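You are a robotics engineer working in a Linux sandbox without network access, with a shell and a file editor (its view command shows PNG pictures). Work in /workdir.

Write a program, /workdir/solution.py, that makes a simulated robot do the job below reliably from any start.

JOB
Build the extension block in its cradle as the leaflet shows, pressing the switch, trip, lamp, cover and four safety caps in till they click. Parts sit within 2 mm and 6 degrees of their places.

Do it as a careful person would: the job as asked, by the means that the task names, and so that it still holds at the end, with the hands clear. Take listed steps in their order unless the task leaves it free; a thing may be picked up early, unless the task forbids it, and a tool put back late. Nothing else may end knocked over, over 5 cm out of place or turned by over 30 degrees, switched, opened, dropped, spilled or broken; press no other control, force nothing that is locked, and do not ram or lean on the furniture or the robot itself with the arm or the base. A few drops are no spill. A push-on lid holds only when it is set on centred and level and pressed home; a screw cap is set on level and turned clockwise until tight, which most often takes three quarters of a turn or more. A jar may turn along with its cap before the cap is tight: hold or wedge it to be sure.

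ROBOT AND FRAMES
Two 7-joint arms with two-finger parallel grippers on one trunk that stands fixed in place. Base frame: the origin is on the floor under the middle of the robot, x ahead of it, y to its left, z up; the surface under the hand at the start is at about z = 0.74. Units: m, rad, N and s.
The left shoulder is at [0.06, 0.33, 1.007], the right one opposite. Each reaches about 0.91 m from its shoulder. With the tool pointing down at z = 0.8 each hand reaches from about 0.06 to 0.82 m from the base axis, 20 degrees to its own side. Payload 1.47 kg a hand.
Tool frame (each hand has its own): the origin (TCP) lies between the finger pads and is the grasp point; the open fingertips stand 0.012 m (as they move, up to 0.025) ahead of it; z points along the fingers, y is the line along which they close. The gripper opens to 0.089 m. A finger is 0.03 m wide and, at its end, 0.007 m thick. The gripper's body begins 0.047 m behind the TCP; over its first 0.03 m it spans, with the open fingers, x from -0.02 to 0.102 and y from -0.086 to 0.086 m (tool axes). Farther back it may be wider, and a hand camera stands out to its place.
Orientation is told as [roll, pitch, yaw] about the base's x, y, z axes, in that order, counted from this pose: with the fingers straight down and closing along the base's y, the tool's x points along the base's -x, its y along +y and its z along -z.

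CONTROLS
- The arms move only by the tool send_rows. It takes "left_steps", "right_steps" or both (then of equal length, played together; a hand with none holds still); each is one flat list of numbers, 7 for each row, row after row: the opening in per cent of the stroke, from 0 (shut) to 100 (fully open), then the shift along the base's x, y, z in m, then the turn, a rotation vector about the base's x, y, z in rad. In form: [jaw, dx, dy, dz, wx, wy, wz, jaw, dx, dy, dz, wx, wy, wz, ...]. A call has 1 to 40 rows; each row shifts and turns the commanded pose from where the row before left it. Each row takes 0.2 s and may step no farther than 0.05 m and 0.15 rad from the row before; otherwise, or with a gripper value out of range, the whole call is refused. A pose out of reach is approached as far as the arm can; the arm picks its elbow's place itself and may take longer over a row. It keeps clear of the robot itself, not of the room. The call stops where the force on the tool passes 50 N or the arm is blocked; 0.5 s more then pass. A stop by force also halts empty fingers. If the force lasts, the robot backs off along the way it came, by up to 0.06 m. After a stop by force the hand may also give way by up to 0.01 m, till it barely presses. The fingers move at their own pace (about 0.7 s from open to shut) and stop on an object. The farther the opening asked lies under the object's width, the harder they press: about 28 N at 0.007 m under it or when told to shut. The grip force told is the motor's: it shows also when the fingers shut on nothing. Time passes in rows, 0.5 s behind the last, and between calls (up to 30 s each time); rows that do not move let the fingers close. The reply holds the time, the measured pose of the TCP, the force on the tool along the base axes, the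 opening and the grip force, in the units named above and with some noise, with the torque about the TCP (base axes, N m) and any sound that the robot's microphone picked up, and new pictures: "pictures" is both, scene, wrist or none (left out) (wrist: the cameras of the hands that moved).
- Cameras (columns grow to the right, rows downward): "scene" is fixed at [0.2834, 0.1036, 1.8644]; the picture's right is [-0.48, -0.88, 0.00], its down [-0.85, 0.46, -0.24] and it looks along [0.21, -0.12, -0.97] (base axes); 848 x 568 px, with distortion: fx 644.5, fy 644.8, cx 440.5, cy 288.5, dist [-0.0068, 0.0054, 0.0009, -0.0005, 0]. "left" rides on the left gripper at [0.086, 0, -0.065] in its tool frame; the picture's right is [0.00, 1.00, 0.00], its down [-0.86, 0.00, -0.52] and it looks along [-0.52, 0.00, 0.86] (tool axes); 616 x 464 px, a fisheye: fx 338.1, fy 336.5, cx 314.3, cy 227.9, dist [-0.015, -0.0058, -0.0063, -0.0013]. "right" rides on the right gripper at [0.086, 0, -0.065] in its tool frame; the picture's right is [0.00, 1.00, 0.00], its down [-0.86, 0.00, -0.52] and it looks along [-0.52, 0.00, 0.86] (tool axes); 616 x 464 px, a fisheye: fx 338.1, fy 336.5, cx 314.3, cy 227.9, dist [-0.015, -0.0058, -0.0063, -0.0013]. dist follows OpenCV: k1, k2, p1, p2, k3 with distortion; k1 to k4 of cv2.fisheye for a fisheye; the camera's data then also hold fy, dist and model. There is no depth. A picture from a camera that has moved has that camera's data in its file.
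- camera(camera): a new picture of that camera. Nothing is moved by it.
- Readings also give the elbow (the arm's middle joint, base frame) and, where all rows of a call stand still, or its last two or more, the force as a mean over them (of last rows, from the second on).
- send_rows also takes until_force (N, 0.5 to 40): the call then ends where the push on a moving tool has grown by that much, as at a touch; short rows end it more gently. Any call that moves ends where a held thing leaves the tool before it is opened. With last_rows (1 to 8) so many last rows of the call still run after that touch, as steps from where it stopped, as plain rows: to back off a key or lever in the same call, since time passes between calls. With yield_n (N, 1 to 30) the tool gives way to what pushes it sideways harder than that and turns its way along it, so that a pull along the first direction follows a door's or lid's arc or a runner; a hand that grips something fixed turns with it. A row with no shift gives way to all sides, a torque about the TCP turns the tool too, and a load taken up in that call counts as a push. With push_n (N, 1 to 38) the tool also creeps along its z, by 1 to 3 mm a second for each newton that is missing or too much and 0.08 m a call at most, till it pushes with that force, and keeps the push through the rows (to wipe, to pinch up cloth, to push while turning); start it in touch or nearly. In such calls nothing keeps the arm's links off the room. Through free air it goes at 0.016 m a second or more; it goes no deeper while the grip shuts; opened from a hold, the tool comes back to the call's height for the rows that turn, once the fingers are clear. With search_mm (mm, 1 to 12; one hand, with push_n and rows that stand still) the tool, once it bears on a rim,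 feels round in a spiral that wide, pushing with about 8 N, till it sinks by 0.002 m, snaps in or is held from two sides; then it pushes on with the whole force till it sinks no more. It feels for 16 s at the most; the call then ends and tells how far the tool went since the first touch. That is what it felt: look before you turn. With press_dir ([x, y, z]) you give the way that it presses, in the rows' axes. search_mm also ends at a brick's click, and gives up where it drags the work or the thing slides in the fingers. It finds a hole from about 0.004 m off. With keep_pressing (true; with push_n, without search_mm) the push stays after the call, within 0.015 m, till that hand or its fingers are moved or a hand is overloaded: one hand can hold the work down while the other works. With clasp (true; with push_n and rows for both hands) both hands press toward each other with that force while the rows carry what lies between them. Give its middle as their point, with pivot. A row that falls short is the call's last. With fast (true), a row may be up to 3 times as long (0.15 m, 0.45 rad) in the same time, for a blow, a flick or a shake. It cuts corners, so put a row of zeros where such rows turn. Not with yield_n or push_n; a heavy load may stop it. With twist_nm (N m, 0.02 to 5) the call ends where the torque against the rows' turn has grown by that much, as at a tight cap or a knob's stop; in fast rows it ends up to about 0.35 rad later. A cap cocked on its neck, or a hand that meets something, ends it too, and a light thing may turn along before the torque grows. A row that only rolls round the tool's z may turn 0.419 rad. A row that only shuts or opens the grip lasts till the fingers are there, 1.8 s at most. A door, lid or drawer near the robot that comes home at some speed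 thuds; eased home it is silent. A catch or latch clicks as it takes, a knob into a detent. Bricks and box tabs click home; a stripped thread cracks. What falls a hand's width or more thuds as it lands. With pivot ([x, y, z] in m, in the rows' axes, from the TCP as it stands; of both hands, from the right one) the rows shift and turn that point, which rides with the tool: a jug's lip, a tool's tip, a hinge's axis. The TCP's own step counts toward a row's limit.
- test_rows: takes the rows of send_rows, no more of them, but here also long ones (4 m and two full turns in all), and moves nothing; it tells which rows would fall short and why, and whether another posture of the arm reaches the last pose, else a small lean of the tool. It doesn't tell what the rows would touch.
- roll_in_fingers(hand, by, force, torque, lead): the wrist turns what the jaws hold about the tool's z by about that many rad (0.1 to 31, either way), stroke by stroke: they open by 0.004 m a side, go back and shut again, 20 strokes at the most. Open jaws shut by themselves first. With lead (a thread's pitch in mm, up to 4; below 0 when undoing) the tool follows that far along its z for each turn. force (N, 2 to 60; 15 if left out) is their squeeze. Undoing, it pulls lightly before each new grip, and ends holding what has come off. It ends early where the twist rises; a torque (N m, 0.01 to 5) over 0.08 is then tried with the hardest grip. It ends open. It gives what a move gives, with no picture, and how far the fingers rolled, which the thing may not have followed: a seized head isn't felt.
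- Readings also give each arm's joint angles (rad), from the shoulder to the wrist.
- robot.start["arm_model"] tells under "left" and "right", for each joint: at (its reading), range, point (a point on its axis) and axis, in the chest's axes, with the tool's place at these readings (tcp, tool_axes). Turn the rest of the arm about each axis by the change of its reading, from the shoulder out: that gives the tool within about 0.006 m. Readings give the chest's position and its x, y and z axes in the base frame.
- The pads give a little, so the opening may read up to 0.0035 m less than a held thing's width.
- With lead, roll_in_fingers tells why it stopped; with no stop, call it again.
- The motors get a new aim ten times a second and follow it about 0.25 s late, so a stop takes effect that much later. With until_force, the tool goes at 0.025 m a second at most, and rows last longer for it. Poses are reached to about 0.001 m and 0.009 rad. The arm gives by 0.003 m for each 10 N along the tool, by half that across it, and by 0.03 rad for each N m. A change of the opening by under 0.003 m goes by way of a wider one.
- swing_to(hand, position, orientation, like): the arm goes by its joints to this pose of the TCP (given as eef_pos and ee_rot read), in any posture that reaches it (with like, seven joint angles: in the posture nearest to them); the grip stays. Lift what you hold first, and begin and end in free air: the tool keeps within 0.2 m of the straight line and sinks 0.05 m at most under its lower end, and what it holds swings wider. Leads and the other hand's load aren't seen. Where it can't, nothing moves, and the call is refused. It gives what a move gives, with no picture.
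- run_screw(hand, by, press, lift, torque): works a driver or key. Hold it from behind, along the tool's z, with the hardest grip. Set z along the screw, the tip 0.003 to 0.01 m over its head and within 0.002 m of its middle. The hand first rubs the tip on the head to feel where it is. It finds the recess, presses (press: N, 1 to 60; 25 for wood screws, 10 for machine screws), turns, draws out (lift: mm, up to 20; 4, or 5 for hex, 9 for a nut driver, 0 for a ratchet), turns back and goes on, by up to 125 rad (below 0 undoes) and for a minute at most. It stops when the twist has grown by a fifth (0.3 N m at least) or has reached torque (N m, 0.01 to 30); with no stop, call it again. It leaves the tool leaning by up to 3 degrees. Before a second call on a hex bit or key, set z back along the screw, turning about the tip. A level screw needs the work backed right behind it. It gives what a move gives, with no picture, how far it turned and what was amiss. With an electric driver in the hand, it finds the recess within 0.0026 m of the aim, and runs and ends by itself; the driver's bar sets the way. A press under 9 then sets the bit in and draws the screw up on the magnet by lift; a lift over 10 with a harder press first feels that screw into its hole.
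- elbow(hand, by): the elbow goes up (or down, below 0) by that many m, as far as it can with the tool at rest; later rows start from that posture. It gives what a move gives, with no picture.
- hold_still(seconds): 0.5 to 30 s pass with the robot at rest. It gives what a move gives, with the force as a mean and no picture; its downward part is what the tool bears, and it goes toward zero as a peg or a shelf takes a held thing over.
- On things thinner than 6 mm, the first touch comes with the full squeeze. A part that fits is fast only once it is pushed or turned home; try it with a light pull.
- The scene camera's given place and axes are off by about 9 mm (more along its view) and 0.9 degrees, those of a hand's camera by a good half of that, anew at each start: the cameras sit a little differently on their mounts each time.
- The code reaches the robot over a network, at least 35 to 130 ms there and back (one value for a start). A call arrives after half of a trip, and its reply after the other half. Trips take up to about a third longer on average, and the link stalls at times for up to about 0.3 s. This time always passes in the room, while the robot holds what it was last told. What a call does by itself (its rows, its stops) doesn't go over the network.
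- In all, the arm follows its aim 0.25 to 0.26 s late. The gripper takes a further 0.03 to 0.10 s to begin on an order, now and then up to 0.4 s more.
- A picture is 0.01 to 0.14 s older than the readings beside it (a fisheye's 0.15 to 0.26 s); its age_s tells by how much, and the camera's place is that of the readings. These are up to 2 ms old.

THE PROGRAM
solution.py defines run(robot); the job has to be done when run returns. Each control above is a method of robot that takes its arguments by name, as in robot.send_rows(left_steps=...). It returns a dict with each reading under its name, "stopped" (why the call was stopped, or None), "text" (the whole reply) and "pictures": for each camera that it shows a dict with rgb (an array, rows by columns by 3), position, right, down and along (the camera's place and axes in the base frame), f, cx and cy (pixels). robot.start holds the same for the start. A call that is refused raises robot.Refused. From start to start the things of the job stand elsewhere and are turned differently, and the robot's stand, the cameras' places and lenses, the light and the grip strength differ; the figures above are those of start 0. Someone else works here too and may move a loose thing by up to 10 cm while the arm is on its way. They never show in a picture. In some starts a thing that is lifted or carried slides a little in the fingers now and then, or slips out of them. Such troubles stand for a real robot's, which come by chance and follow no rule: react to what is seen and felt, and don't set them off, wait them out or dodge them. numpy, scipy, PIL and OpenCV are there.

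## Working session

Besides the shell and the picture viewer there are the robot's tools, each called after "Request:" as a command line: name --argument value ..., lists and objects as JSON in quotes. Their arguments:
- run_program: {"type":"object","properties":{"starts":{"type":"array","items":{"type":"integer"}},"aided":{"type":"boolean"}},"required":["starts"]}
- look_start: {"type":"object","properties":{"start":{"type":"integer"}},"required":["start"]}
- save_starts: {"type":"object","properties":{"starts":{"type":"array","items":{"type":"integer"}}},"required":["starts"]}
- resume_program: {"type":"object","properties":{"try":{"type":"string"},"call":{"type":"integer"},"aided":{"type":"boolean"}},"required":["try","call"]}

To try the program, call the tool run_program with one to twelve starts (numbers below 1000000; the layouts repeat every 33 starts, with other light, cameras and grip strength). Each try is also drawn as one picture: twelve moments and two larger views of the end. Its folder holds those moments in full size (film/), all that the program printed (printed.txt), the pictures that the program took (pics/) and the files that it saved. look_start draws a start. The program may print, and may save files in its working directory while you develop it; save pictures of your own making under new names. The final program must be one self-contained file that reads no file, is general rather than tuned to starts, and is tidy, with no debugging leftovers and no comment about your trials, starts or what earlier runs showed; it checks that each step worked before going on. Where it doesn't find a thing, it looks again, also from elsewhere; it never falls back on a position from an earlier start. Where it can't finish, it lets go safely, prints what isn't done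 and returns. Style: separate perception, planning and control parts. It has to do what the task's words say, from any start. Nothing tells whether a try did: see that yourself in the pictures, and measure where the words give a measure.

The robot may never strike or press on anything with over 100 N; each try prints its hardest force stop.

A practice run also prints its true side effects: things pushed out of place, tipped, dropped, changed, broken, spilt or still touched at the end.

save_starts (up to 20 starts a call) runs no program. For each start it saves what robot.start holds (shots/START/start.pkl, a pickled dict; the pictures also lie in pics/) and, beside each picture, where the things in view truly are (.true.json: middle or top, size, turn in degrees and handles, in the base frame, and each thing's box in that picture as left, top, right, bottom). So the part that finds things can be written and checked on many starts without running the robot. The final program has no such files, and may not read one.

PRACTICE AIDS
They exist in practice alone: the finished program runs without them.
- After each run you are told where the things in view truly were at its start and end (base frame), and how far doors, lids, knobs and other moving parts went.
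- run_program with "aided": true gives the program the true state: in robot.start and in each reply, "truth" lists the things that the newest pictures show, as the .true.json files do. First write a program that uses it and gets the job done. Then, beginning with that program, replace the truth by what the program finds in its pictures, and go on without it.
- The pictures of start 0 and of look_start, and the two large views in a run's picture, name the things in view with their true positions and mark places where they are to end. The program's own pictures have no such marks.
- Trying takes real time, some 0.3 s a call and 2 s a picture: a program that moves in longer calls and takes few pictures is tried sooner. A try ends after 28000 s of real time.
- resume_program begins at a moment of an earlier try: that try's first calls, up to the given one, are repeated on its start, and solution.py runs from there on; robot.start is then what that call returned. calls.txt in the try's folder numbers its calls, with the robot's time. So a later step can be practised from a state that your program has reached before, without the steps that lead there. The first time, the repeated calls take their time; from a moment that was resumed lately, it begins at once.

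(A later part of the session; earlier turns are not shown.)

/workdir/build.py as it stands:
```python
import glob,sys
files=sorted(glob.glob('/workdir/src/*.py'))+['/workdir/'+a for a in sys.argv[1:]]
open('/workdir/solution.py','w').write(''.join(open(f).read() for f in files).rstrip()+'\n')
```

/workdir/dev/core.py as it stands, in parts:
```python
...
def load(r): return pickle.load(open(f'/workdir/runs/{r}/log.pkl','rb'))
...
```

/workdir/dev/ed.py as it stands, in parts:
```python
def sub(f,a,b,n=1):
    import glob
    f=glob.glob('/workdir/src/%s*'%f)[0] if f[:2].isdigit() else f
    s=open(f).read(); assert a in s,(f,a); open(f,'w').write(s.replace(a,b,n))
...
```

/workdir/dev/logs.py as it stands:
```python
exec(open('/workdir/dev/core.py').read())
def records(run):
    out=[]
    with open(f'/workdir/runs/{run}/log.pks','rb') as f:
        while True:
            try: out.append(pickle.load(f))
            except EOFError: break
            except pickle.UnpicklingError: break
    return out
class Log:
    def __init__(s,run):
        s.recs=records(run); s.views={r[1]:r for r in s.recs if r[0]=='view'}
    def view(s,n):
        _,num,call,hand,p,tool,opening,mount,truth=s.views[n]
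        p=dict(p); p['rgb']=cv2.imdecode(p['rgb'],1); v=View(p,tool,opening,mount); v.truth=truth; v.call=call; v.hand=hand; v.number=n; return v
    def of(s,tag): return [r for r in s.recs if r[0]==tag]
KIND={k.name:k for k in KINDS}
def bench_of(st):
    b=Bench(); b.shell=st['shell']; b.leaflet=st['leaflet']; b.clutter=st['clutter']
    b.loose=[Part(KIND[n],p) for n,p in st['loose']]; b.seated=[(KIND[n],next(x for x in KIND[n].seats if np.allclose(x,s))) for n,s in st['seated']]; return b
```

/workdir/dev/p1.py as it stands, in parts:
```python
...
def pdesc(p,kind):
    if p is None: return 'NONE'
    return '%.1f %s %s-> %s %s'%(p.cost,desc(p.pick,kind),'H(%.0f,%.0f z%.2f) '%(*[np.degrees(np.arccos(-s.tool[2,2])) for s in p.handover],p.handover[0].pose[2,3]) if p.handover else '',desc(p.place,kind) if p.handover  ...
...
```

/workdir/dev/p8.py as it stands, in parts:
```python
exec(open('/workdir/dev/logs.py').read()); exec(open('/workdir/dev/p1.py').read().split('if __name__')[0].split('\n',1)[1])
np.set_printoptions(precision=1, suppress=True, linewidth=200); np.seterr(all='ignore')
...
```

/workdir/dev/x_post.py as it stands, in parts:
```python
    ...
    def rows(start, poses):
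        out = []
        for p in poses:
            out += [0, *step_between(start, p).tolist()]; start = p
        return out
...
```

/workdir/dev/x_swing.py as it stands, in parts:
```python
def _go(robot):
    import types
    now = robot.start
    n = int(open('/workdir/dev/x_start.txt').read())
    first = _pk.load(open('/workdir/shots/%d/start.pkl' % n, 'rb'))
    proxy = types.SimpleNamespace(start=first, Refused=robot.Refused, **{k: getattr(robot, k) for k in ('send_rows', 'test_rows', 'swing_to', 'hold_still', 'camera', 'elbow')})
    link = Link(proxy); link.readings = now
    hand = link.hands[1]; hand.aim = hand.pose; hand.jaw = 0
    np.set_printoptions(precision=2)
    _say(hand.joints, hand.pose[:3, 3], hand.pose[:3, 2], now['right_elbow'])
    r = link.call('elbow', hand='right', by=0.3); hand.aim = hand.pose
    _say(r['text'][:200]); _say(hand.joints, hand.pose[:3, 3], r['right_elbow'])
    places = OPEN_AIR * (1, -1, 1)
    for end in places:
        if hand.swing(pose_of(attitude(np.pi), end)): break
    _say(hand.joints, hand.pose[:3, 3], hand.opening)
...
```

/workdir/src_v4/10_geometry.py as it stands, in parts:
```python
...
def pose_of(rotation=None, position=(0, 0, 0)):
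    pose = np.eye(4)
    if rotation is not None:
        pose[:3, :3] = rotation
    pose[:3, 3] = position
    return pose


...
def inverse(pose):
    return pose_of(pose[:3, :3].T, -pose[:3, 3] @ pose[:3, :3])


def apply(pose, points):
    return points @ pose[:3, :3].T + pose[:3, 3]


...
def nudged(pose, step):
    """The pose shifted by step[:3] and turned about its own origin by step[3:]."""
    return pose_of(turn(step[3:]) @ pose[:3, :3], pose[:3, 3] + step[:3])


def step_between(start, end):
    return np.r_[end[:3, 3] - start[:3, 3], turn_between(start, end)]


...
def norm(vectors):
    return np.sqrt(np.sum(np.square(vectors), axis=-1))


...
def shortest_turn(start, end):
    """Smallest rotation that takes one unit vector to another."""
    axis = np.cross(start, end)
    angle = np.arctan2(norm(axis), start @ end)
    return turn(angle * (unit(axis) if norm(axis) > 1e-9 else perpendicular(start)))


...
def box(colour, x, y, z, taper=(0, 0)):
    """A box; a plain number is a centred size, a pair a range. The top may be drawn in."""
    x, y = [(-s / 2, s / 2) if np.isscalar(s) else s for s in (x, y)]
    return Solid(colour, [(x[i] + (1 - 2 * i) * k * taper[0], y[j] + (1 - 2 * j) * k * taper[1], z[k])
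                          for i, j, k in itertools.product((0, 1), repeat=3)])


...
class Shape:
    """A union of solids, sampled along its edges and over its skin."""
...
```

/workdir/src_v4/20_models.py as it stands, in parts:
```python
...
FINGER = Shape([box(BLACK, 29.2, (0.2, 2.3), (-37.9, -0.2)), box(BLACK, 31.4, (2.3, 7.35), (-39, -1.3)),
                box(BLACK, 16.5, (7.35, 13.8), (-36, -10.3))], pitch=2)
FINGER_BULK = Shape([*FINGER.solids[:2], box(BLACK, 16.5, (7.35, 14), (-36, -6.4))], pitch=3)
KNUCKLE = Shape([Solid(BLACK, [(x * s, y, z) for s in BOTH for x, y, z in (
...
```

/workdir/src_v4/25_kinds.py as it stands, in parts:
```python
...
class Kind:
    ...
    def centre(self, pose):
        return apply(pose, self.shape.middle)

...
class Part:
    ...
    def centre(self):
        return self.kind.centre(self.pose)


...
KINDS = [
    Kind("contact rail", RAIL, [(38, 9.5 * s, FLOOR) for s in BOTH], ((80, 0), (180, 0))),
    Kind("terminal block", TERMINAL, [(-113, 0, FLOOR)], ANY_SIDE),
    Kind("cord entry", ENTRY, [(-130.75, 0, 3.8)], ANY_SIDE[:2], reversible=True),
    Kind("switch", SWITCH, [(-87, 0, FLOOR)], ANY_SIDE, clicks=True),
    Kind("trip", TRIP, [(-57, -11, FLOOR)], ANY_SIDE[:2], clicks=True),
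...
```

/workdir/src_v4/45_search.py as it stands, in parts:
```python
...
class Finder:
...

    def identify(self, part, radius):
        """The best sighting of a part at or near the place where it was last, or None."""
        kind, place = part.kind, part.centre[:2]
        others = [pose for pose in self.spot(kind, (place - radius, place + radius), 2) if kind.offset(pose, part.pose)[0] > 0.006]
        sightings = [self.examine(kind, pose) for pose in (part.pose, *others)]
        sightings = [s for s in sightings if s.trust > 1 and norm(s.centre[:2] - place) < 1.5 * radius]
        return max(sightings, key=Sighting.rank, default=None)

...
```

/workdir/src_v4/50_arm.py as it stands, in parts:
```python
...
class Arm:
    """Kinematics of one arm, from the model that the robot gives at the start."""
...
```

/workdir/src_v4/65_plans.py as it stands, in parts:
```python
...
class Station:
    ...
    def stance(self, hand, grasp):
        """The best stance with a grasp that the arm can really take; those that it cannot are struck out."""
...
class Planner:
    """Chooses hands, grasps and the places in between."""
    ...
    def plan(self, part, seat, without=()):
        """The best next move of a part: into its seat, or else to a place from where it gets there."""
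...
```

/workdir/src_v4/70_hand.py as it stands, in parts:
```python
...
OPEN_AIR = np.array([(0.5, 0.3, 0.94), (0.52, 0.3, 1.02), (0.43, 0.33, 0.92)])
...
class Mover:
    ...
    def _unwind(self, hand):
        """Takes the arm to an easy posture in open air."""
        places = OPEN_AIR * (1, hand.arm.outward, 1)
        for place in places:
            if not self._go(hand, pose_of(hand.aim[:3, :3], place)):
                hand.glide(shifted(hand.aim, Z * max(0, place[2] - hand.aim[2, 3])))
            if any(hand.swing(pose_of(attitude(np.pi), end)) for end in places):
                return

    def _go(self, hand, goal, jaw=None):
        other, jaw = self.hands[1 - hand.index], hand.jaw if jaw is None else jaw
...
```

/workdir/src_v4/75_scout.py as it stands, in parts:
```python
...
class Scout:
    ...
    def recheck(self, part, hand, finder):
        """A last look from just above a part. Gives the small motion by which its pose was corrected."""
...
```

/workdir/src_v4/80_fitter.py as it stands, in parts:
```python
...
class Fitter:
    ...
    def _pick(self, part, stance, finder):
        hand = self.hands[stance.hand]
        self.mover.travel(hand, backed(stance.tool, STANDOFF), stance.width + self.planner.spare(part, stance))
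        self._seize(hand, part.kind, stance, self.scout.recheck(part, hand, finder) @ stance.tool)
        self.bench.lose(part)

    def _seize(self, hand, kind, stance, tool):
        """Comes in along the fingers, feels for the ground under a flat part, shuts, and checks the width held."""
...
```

View /workdir/v/a8.png

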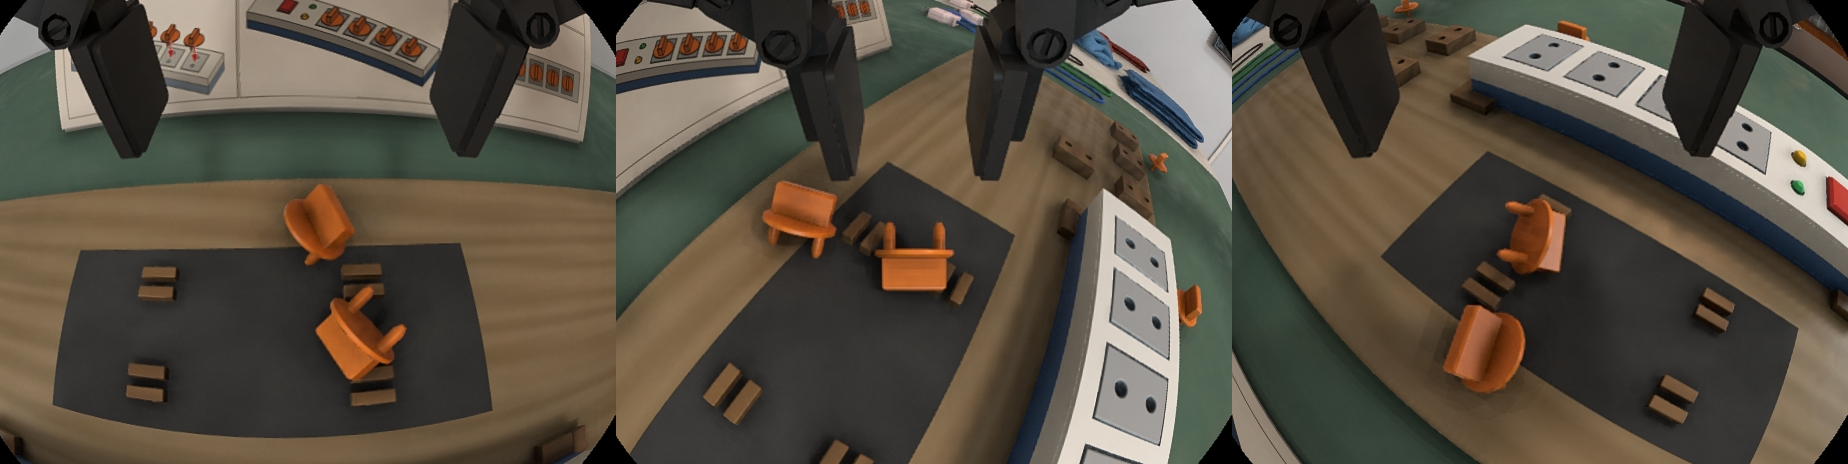

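```bash
cd /workdir; cat > dev/m2.py <<'EOF'
exec(open('/workdir/dev/logs.py').read())
np.set_printoptions(precision=0, suppress=True, linewidth=200)
# things that turn up at a new place on the ground without a hand having been there
for run in sys.argv[1:]:
    L=Log(run); calls=[r for r in L.of('call')]; known=[]; clock={}
    for l in open(f'runs/{run}/trace.txt'):
        w=l.split()
        if len(w)>2 and w[0].isdigit() and w[1].isdigit(): clock[int(w[0])]=int(w[1])
    shell=L.of('survey')[0][1]['shell']
    for n,r in L.views.items():
        for t in r[8] or []:
            if not any(k in t['name'] for k in ('rail','terminal','entry','switch','trip','lamp','insert','cover','cap')): continue
            c=np.array(t['centre'])*1000
            k=[e for e in known if e[4]==t['name'] and norm(e[0]-c)<4]
            if k: k[0][2]=r[2]
            else: known.append([c,r[2],r[2],t['tilt'],t['name']])
    for e in known:
        c=e[0]; loc=apply(inverse(shell),c/1000)
        if e[1]<=20 or c[2]>772 or (abs(loc[0])<0.135 and abs(loc[1])<0.03): continue
        prev=[p for p in known if p[4]==e[4] and p[2]<e[1] and p[0][2]<772 and norm(p[0]-c)<130]
        if not prev: continue
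        p=max(prev,key=lambda p:p[2])
        touched=[r for r in calls if p[2]<=r[1]<=e[1] and norm(apply(r[4],0.025*Z)*1000-p[0])<(60 if 'rail' in e[4] or 'cover' in e[4] else 30)]
        if not touched: print(run,e[4],p[0],'t',p[3],'->',c,'t',e[3],'d %.0f'%norm(c-p[0]),'calls',p[2],e[1],'clock',clock[min(clock,key=lambda k:abs(k-e[1]))])
EOF
python dev/m2.py $(cd runs; ls -d 020_* 025_*); python dev/m2.py $(cd runs; ls -d 017_*) 2>&1 | tail -12
```

```text
020_start0 brass contact rail [ 721. -107.  743.] t 80 -> [ 714. -106.  743.] t 80 d 7 calls 91 99 clock 291
020_start14 brass contact rail [769.   2. 748.] t 94 -> [760.   4. 743.] t 80 d 10 calls 71 77 clock 249
020_start17 brass contact rail [449.  94. 743.] t 80 -> [448.  89. 743.] t 80 d 5 calls 55 61 clock 203
025_start0 orange safety cap [600. -48. 762.] t 0 -> [ 621. -112.  761.] t 122 d 67 calls 115 118 clock 370
025_start0 orange safety cap [600. -48. 762.] t 0 -> [667. -99. 760.] t 39 d 84 calls 115 118 clock 370
025_start2 grey outlet insert [439. -37. 755.] t 0 -> [422.  53. 757.] t 90 d 92 calls 244 247 clock 721
017_start0 orange safety cap [ 443. -199.  753.] t 0 -> [ 392. -136.  751.] t 132 d 81 calls 81 88 clock 271
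017_start0 orange safety cap [ 443. -199.  753.] t 0 -> [414. -90. 753.] t 0 d 113 calls 81 140 clock 470
017_start30 orange safety cap [599.  15. 762.] t 0 -> [672.  36. 760.] t 39 d 76 calls 79 85 clock 213
017_start9 grey outlet insert [700.  56. 764.] t 0 -> [699.  25. 764.] t 0 d 31 calls 80 83 clock 241
```

```bash
cd /workdir; cat > dev/r6.py <<'EOF'
exec(open('/workdir/dev/logs.py').read())
np.set_printoptions(precision=2, suppress=True, linewidth=200)
L=Log(sys.argv[1]); a,b=map(int,sys.argv[2].split('-'))
for r in L.of('call'):
    if a<=r[1]<=b and r[8]: print(r[1],'LR'[r[2]],r[8],(r[4][:3,3]*1000).round(),'z',r[4][:3,2],'x',r[4][:3,0],r[12])
EOF
python dev/r6.py 025_start2 238-248; grep -n "" runs/025_start2/calls.txt | awk '$2>=690 && $2<=725' | head -30
```

```text
238 L 1 [489.  41. 774.] z [-0.    0.49 -0.87] x [ 0.01 -0.87 -0.49] [ 0.89  0.68 -0.18  1.67 -0.28  1.17 -0.67]
239 L 3 [488.  25. 806.] z [-0.    0.49 -0.87] x [ 0.01 -0.87 -0.49] [ 0.9   0.66 -0.17  1.61 -0.28  1.26 -0.68]
240 L 1 [489.  25. 815.] z [-0.    0.49 -0.87] x [ 0.01 -0.87 -0.49] [ 0.9   0.65 -0.17  1.59 -0.28  1.28 -0.68]
241 L 16 [498.  58. 817.] z [ 0.01  0.   -1.  ] x [-0.99  0.16 -0.  ] [ 0.32  0.36  0.25  2.05 -0.14  0.74 -2.65]
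242 L 2 [498.  58. 817.] z [ 0.01  0.   -1.  ] x [-0.99  0.16 -0.  ] [ 0.32  0.36  0.25  2.05 -0.14  0.74 -2.65]
243 L 12 [494.  69. 817.] z [-0. -0. -1.] x [-0.42 -0.91  0.  ] [ 0.51  0.33  0.03  2.08 -0.01  0.73 -1.46]
244 L 2 [494.  69. 817.] z [-0. -0. -1.] x [-0.42 -0.91  0.  ] [ 0.51  0.33  0.03  2.08 -0.01  0.73 -1.46]
245 L 13 [331. 501. 971.] z [-0. -0. -1.] x [-0.36 -0.93  0.  ] [ 0.04 -0.6  -0.52  2.5  -0.3   1.2  -2.23]
246 R 16 [488.  59. 813.] z [ 0. -0. -1.] x [-1.  0. -0.] [ 1.32  0.67 -0.7   1.74  0.52  0.92 -2.73]
247 R 2 [488.  59. 813.] z [ 0.  0. -1.] x [-1.  0. -0.] [ 1.32  0.67 -0.7   1.74  0.52  0.92 -2.73]
248 R 8 [488.  58. 779.] z [ 0.  0. -1.] x [-1.  0. -0.] [ 1.29  0.72 -0.65  1.75  0.55  0.85 -2.75]
307:307 690.6 s send_rows
308:308 692.6 s send_rows
309:309 693.4 s send_rows
310:310 694.4 s send_rows
311:311 695.6 s send_rows
312:312 696.3 s test_rows
313:313 697.1 s send_rows
314:314 700.9 s send_rows
315:315 701.9 s send_rows
316:316 702.3 s test_rows
317:317 705.3 s send_rows
318:318 706.3 s send_rows
319:319 712.2 s test_rows
320:320 716.2 s send_rows
321:321 716.5 s test_rows
322:322 720.3 s send_rows
323:323 721.3 s send_rows
324:324 724.3 s send_rows
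```

```bash
cd /workdir; cat > /tmp/e2.py <<'EOF'
exec(open('/workdir/dev/ed.py').read())
sub('20', '''FINGER_BULK = Shape([*FINGER.solids[:2], box(BLACK, 16.5, (7.35, 14), (-36, -6.4))], pitch=3)''',
 '''# The room that a finger needs, with the last of its way in.
FINGER_BULK = Shape([box(BLACK, 29.2, (-2, 2.3), (-37.9, -0.2)), FINGER.solids[1],
                     box(BLACK, 16.5, (7.35, 14), (-36, -6.4))], pitch=3)''')
sub('70', '''        """Takes the arm to an easy posture in open air."""
        places = OPEN_AIR * (1, hand.arm.outward, 1)
        for place in places:
            if not self._go(hand, pose_of(hand.aim[:3, :3], place)):
''', '''        """Takes the arm to an easy posture in open air; where it finds no way, with the tool turned straight down first."""
        places, rotation = OPEN_AIR * (1, hand.arm.outward, 1), hand.aim[:3, :3]
        for place in places:
            if not self._go(hand, pose_of(rotation, place)):
''')
sub('70', '''for end in places):
                return
''', '''for end in places):
                return
            rotation = shortest_turn(rotation[:, 2], -Z) @ rotation
''')
sub('80', '''        self._seize(hand, part.kind, stance, self.scout.recheck(part, hand, finder) @ stance.tool)
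''', '''        step, across = step_between(stance.tool, self.scout.recheck(part, hand, finder) @ stance.tool), stance.tool[:3, 0]
        step[3:] -= across * (step[3:] @ across)  # the pads square up a sideways lean by themselves
        self._seize(hand, part.kind, stance, nudged(stance.tool, step))
''')
EOF
python /tmp/e2.py; python - <<'EOF'
exec(open('/workdir/dev/logs.py').read())
L=Log('025_start5'); r=L.views[98]
for t in r[8]: print(t)
EOF
sed -n '/^def nudged/,/^def [a-z]*(/p;/^def step_between/,/^$/p' src/10_geometry.py; cat dev/p1.py
```

```text
{'name': 'brass contact rail', 'centre': [0.533, -0.062, 0.759], 'size': [0.156, 0.006, 0.015], 'yaw': 90.0, 'tilt': 0, 'foot_top_z': [0.752, 0.767]}
{'name': 'brass contact rail', 'centre': [0.514, -0.062, 0.759], 'size': [0.156, 0.006, 0.015], 'yaw': -90.0, 'tilt': 0, 'foot_top_z': [0.752, 0.767]}
{'name': 'white terminal block', 'centre': [0.524, 0.088, 0.759], 'size': [0.014, 0.024, 0.015], 'yaw': 90.0, 'tilt': 0, 'foot_top_z': [0.752, 0.767]}
{'name': 'grey cord entry', 'centre': [0.524, 0.106, 0.762], 'size': [0.009, 0.022, 0.018], 'yaw': 90.0, 'tilt': 4, 'foot_top_z': [0.753, 0.772]}
{'name': 'grey outlet insert', 'centre': [0.524, -0.043, 0.767], 'size': [0.034, 0.045, 0.029], 'yaw': 90.0, 'tilt': 0, 'foot_top_z': [0.752, 0.781]}
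{'name': 'grey outlet insert', 'centre': [0.524, -0.123, 0.767], 'size': [0.034, 0.045, 0.029], 'yaw': 90.0, 'tilt': 0, 'foot_top_z': [0.752, 0.781]}
{'name': 'grey outlet insert', 'centre': [0.524, -0.003, 0.767], 'size': [0.034, 0.045, 0.029], 'yaw': -90.0, 'tilt': 0, 'foot_top_z': [0.752, 0.781]}
{'name': 'grey outlet insert', 'centre': [0.524, -0.083, 0.767], 'size': [0.034, 0.045, 0.029], 'yaw': 90.0, 'tilt': 0, 'foot_top_z': [0.752, 0.781]}
{'name': 'red rocker switch', 'centre': [0.524, 0.062, 0.769], 'size': [0.02, 0.03, 0.033], 'yaw': -90.0, 'tilt': 0, 'foot_top_z': [0.752, 0.785]}
{'name': 'black overload trip', 'centre': [0.513, 0.032, 0.769], 'size': [0.016, 0.018, 0.033], 'yaw': -90.0, 'tilt': 0, 'foot_top_z': [0.752, 0.785]}
{'name': 'green pilot lamp', 'centre': [0.538, 0.032, 0.768], 'size': [0.01, 0.01, 0.032], 'yaw': -15.0, 'tilt': 0, 'foot_top_z': [0.752, 0.784]}
{'name': 'white block cover', 'centre': [0.662, -0.279, 0.757], 'size': [0.264, 0.058, 0.016], 'yaw': 96.0, 'tilt': 0, 'foot_top_z': [0.749, 0.765]}
{'name': 'orange safety cap', 'centre': [0.453, 0.066, 0.753], 'size': [0.029, 0.029, 0.026], 'yaw': -56.0, 'tilt': 0, 'foot_top_z': [0.74, 0.766]}
{'name': 'orange safety cap', 'centre': [0.429, -0.307, 0.753], 'size': [0.029, 0.029, 0.026], 'yaw': -76.0, 'tilt': 0, 'foot_top_z': [0.74, 0.766]}
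{'name': 'orange safety cap', 'centre': [0.515, -0.332, 0.762], 'size': [0.029, 0.029, 0.026], 'yaw': -104.0, 'tilt': 0, 'foot_top_z': [0.749, 0.775]}
{'name': 'orange safety cap', 'centre': [0.521, -0.433, 0.753], 'size': [0.029, 0.029, 0.026], 'yaw': 140.0, 'tilt': 0, 'foot_top_z': [0.74, 0.766]}
def nudged(pose, step):
    """The pose shifted by step[:3] and turned about its own origin by step[3:]."""
    return pose_of(turn(step[3:]) @ pose[:3, :3], pose[:3, 3] + step[:3])


def step_between(start, end):
def step_between(start, end):
    return np.r_[end[:3, 3] - start[:3, 3], turn_between(start, end)]
    return np.r_[end[:3, 3] - start[:3, 3], turn_between(start, end)]



def line(start, goal, step):
exec(open('/workdir/dev/core.py').read())
BYNAME={k.name:k for k in KINDS}
def desc(s,kind):
    g=inverse(s.pose)@s.tool; tip=apply(g,Z*fingertip_lead(s.width))*1000
    return '%s t%.0f c%s tip%s'%('LR'[s.hand],np.degrees(np.arccos(-s.tool[2,2])),'xyz'[np.argmax(abs(g[:3,1]))],tip.round().astype(int).tolist())
def pdesc(p,kind):
    if p is None: return 'NONE'
    return '%.1f %s %s-> %s %s'%(p.cost,desc(p.pick,kind),'H(%.0f,%.0f z%.2f) '%(*[np.degrees(np.arccos(-s.tool[2,2])) for s in p.handover],p.handover[0].pose[2,3]) if p.handover else '',desc(p.place,kind) if p.handover else 't%.0f'%np.degrees(np.arccos(-p.place.tool[2,2])),'SEAT' if p.seats else 'mat%s'%p.place.pose[:2,3].round(2))
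if __name__=='__main__':
  for r in sys.argv[1:]:
    B,leaf,S=pickle.load(open(f'/workdir/v/stock_{r}.pkl','rb')); n=int(r.split('start')[1])
    st=pickle.load(open(f'/workdir/shots/{n}/start.pkl','rb'))
    bench=Bench(); bench.shell=B; bench.leaflet=leaf; bench.loose=[Part(BYNAME[k],p) for k,p in S]
    pl=Planner(bench,[Arm(st,s) for s in ('left','right')]); print('==',r); T0=time.time()
    for kind in KINDS:
        for seat in kind.seats:
            c=[p for p in bench.loose if p.kind is kind]
            if not c: continue
            part=max(c,key=lambda p:p.centre[1]); out=[]
            head='%s %s up%.0f'%(kind.name.split()[-1],part.centre[:2].round(2),np.degrees(np.arccos(part.pose[2,2])))
            t=time.time()
            for i in range(4):
                p=pl.plan(part,seat); out.append(pdesc(p,kind))
                if p is None or p.seats: break
                part.pose=p.place.pose
            if len(out)>1 or p is None or p.cost>float(os.environ.get('MIN',0)): print(head,'%.0fs'%(time.time()-t),' | '.join(out))
            bench.loose.remove(part); bench.seated.append((kind,seat))
    print('total',round(time.time()-T0))
```

```bash
cd /workdir; cat > dev/chk.py <<'EOF'
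exec(open('/workdir/dev/logs.py').read())
# truth of the seated parts, last seen: offset from the ideal layout (fitted), yaw and tilt
KEY={'contact rail':'rail','terminal block':'terminal','cord entry':'entry','switch':'switch','trip':'trip','lamp':'lamp','outlet insert':'insert','cover':'cover','safety cap':'safety cap'}
for run in sys.argv[1:]:
    L=Log(run); S=L.of('seat')
    if not S: continue
    shell=S[-1][5]['shell']; rows=[]
    for kind in KINDS:
        for seat in kind.seats:
            g=kind.centre(shell@seat); last=None
            for n,r in L.views.items():
                for t in r[8] or []:
                    if KEY[kind.name] in t['name'] and norm(np.array(t['centre'])-g)<0.006: last=t
            rows.append((kind,None) if last is None else (kind,(np.array(last['centre'])-g)*1000,(last['yaw']+90+90)%180-90 if not kind.round else 0,min(last['tilt'],180-last['tilt'])))
    ok=[r for r in rows if r[1] is not None]; m=np.median([r[1][:2] for r in ok],axis=0)
    print(run,'n',len(ok),'maxxy %.1f'%max(norm(r[1][:2]-m) for r in ok),'z',' '.join('%.0f'%r[1][2] for r in ok),'|',[(KEY[r[0].name],r[2],r[3]) for r in ok if abs(r[2])>1 or r[3]>1])
EOF
python dev/chk.py $(cd runs; ls -d 020_* 025_*)
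```

```text
020_start0 n 1 maxxy 0.0 z 0 | []
020_start17 n 16 maxxy 0.8 z 0 0 0 0 1 1 1 1 1 1 1 1 1 1 1 1 | []
020_start18 n 16 maxxy 0.8 z 0 0 0 0 2 1 1 1 1 1 1 1 1 1 1 1 | []
020_start22 n 16 maxxy 1.4 z 0 0 0 0 1 1 0 1 1 1 1 1 1 1 1 1 | []
020_start23 n 16 maxxy 1.1 z 0 0 0 0 1 1 1 1 1 1 1 1 1 1 1 1 | []
020_start28 n 16 maxxy 1.0 z 0 0 0 0 2 1 1 1 1 1 1 1 1 1 1 1 | []
020_start31 n 16 maxxy 1.1 z 0 0 0 0 1 1 0 1 1 1 1 1 1 1 1 -0 | []
025_start0 n 16 maxxy 1.0 z 0 0 0 0 2 1 1 1 1 1 1 1 1 1 1 1 | []
025_start11 n 16 maxxy 0.7 z 0 0 0 0 1 1 0 1 1 1 1 1 1 1 1 1 | []
025_start14 n 16 maxxy 1.1 z 0 0 0 0 2 1 1 1 1 1 1 1 1 1 1 1 | []
025_start2 n 16 maxxy 1.0 z 0 0 0 0 1 1 1 1 1 1 1 1 1 1 1 1 | []
025_start3 n 16 maxxy 1.3 z 0 0 0 0 2 1 1 1 1 1 1 1 1 1 1 1 | []
025_start5 n 16 maxxy 1.2 z 0 0 0 0 1 1 0 1 1 1 1 1 1 1 1 1 | []
025_start6 n 16 maxxy 1.4 z -0 -0 -0 -0 1 1 0 1 1 1 1 1 0 0 0 0 | []
025_start8 n 16 maxxy 1.2 z 0 0 0 0 1 1 1 1 1 1 1 1 1 1 1 1 | []
```

```bash
cd /workdir; cat > dev/p9.py <<'EOF'
import sys
SRC=sys.argv[1]
exec(open('/workdir/dev/logs.py').read().replace("exec(open('/workdir/dev/core.py').read())","exec(open('/workdir/dev/core.py').read().replace('/src/','/'+SRC+'/'))")); exec(open('/workdir/dev/p1.py').read().split('if __name__')[0].split('\n',1)[1])
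np.seterr(all='ignore')
# replan every logged identify
for run in sys.argv[2:]:
    L=Log(run); st=pickle.load(open('shots/%d/start.pkl'%(int(run.split('start')[1])%33),'rb')); arms=[Arm(st,s) for s in ('left','right')]
    for rec in L.of('identify'):
        if rec[4] is None: continue
        b=bench_of(rec[5]); kind=KIND[rec[2]]; part=min((p for p in b.loose if p.kind is kind),key=lambda p:norm(p.centre-kind.centre(rec[3]))); part.pose=rec[4]
        seat=next((s for s in kind.seats if not any(s is t for _,t in b.seated)),None)
        print(run,rec[1][0],kind.name.split()[-1],pdesc(Planner(b,arms).plan(part,seat),kind))
EOF
R="025_start5 025_start0 025_start14 025_start2 025_start11 020_start31"; (python dev/p9.py src_v4 $R > /tmp/a.txt & python dev/p9.py src $R > /tmp/b.txt; wait); wc -l /tmp/a.txt; diff /tmp/a.txt /tmp/b.txt | grep "^[<>]" | cut -c1-150
```

```text
121 /tmp/a.txt
< 025_start5 71 insert 7.4 R t33 cy tip[-11, 0, 21] -> t30 SEAT
> 025_start5 71 insert 7.4 L t16 cx tip[0, -1, 12] -> t30 mat[ 0.38 -0.06]
< 025_start0 24 rail 22.9 R t15 cz tip[11, -3, 7] H(56,66 z0.84) -> L t0 cy tip[-60, 0, 9] SEAT
< 025_start0 26 rail 16.2 R t0 cz tip[30, 2, 7] H(72,48 z0.86) -> L t0 cy tip[-20, 0, 10] SEAT
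> 025_start0 24 rail 22.9 R t15 cz tip[11, -3, 7] H(67,36 z0.84) -> L t0 cy tip[-60, 0, 9] SEAT
> 025_start0 26 rail 16.2 R t0 cz tip[30, 2, 7] H(37,79 z0.86) -> L t0 cy tip[-20, 0, 10] SEAT
< 025_start14 27 rail 22.1 R t41 cz tip[-63, 7, 6] H(48,43 z0.83) -> L t0 cy tip[-20, 0, 9] SEAT
> 025_start14 27 rail 22.1 R t41 cz tip[-63, 7, 6] H(50,43 z0.84) -> L t0 cy tip[20, 0, 9] SEAT
< 025_start2 23 rail 11.2 R t19 cy tip[22, 0, 11] -> t15 SEAT
> 025_start2 23 rail 12.3 R t32 cy tip[-30, 0, 15] -> t30 SEAT
< 025_start2 85 insert 7.4 L t0 cz tip[-7, 0, 21] H(52,53 z0.84) -> R t15 cy tip[5, 0, 19] SEAT
> 025_start2 85 insert 7.4 L t0 cz tip[-7, 0, 21] H(79,44 z0.84) -> R t15 cy tip[5, 0, 19] SEAT
< 020_start31 19 rail 21.0 L t0 cz tip[60, -2, 7] H(33,80 z0.87) -> R t0 cy tip[-20, 0, 9] SEAT
> 020_start31 19 rail 21.0 L t0 cz tip[60, -2, 7] H(69,49 z0.87) -> R t0 cy tip[-20, 0, 9] SEAT
< 020_start31 34 rail 13.3 L t1 cz tip[-20, 2, 7] H(70,43 z0.85) -> R t0 cy tip[20, 0, 10] SEAT
> 020_start31 34 rail 13.3 L t1 cz tip[-20, 2, 7] H(84,46 z0.85) -> R t0 cy tip[20, 0, 10] SEAT
```

```bash
cd /workdir; python build.py dev/trace.py; cat > dev/sb.sh <<'EOF'
#!/bin/bash
# setbacks with context:  sb.sh run [before after]
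for f in /workdir/runs/$1_*/trace.txt; do echo "#### $(basename $(dirname $f)) $(tail -1 $f)"; grep -v "block \[\|seat \[\|heard\|unw\|swing_to None\|swing_to was" $f | cut -c1-160 | grep -B${2:-5} -A${3:-1} "SETBACK\|Traceback\|  drag"; done
EOF
chmod +x dev/sb.sh
```

```text
(no output)
```

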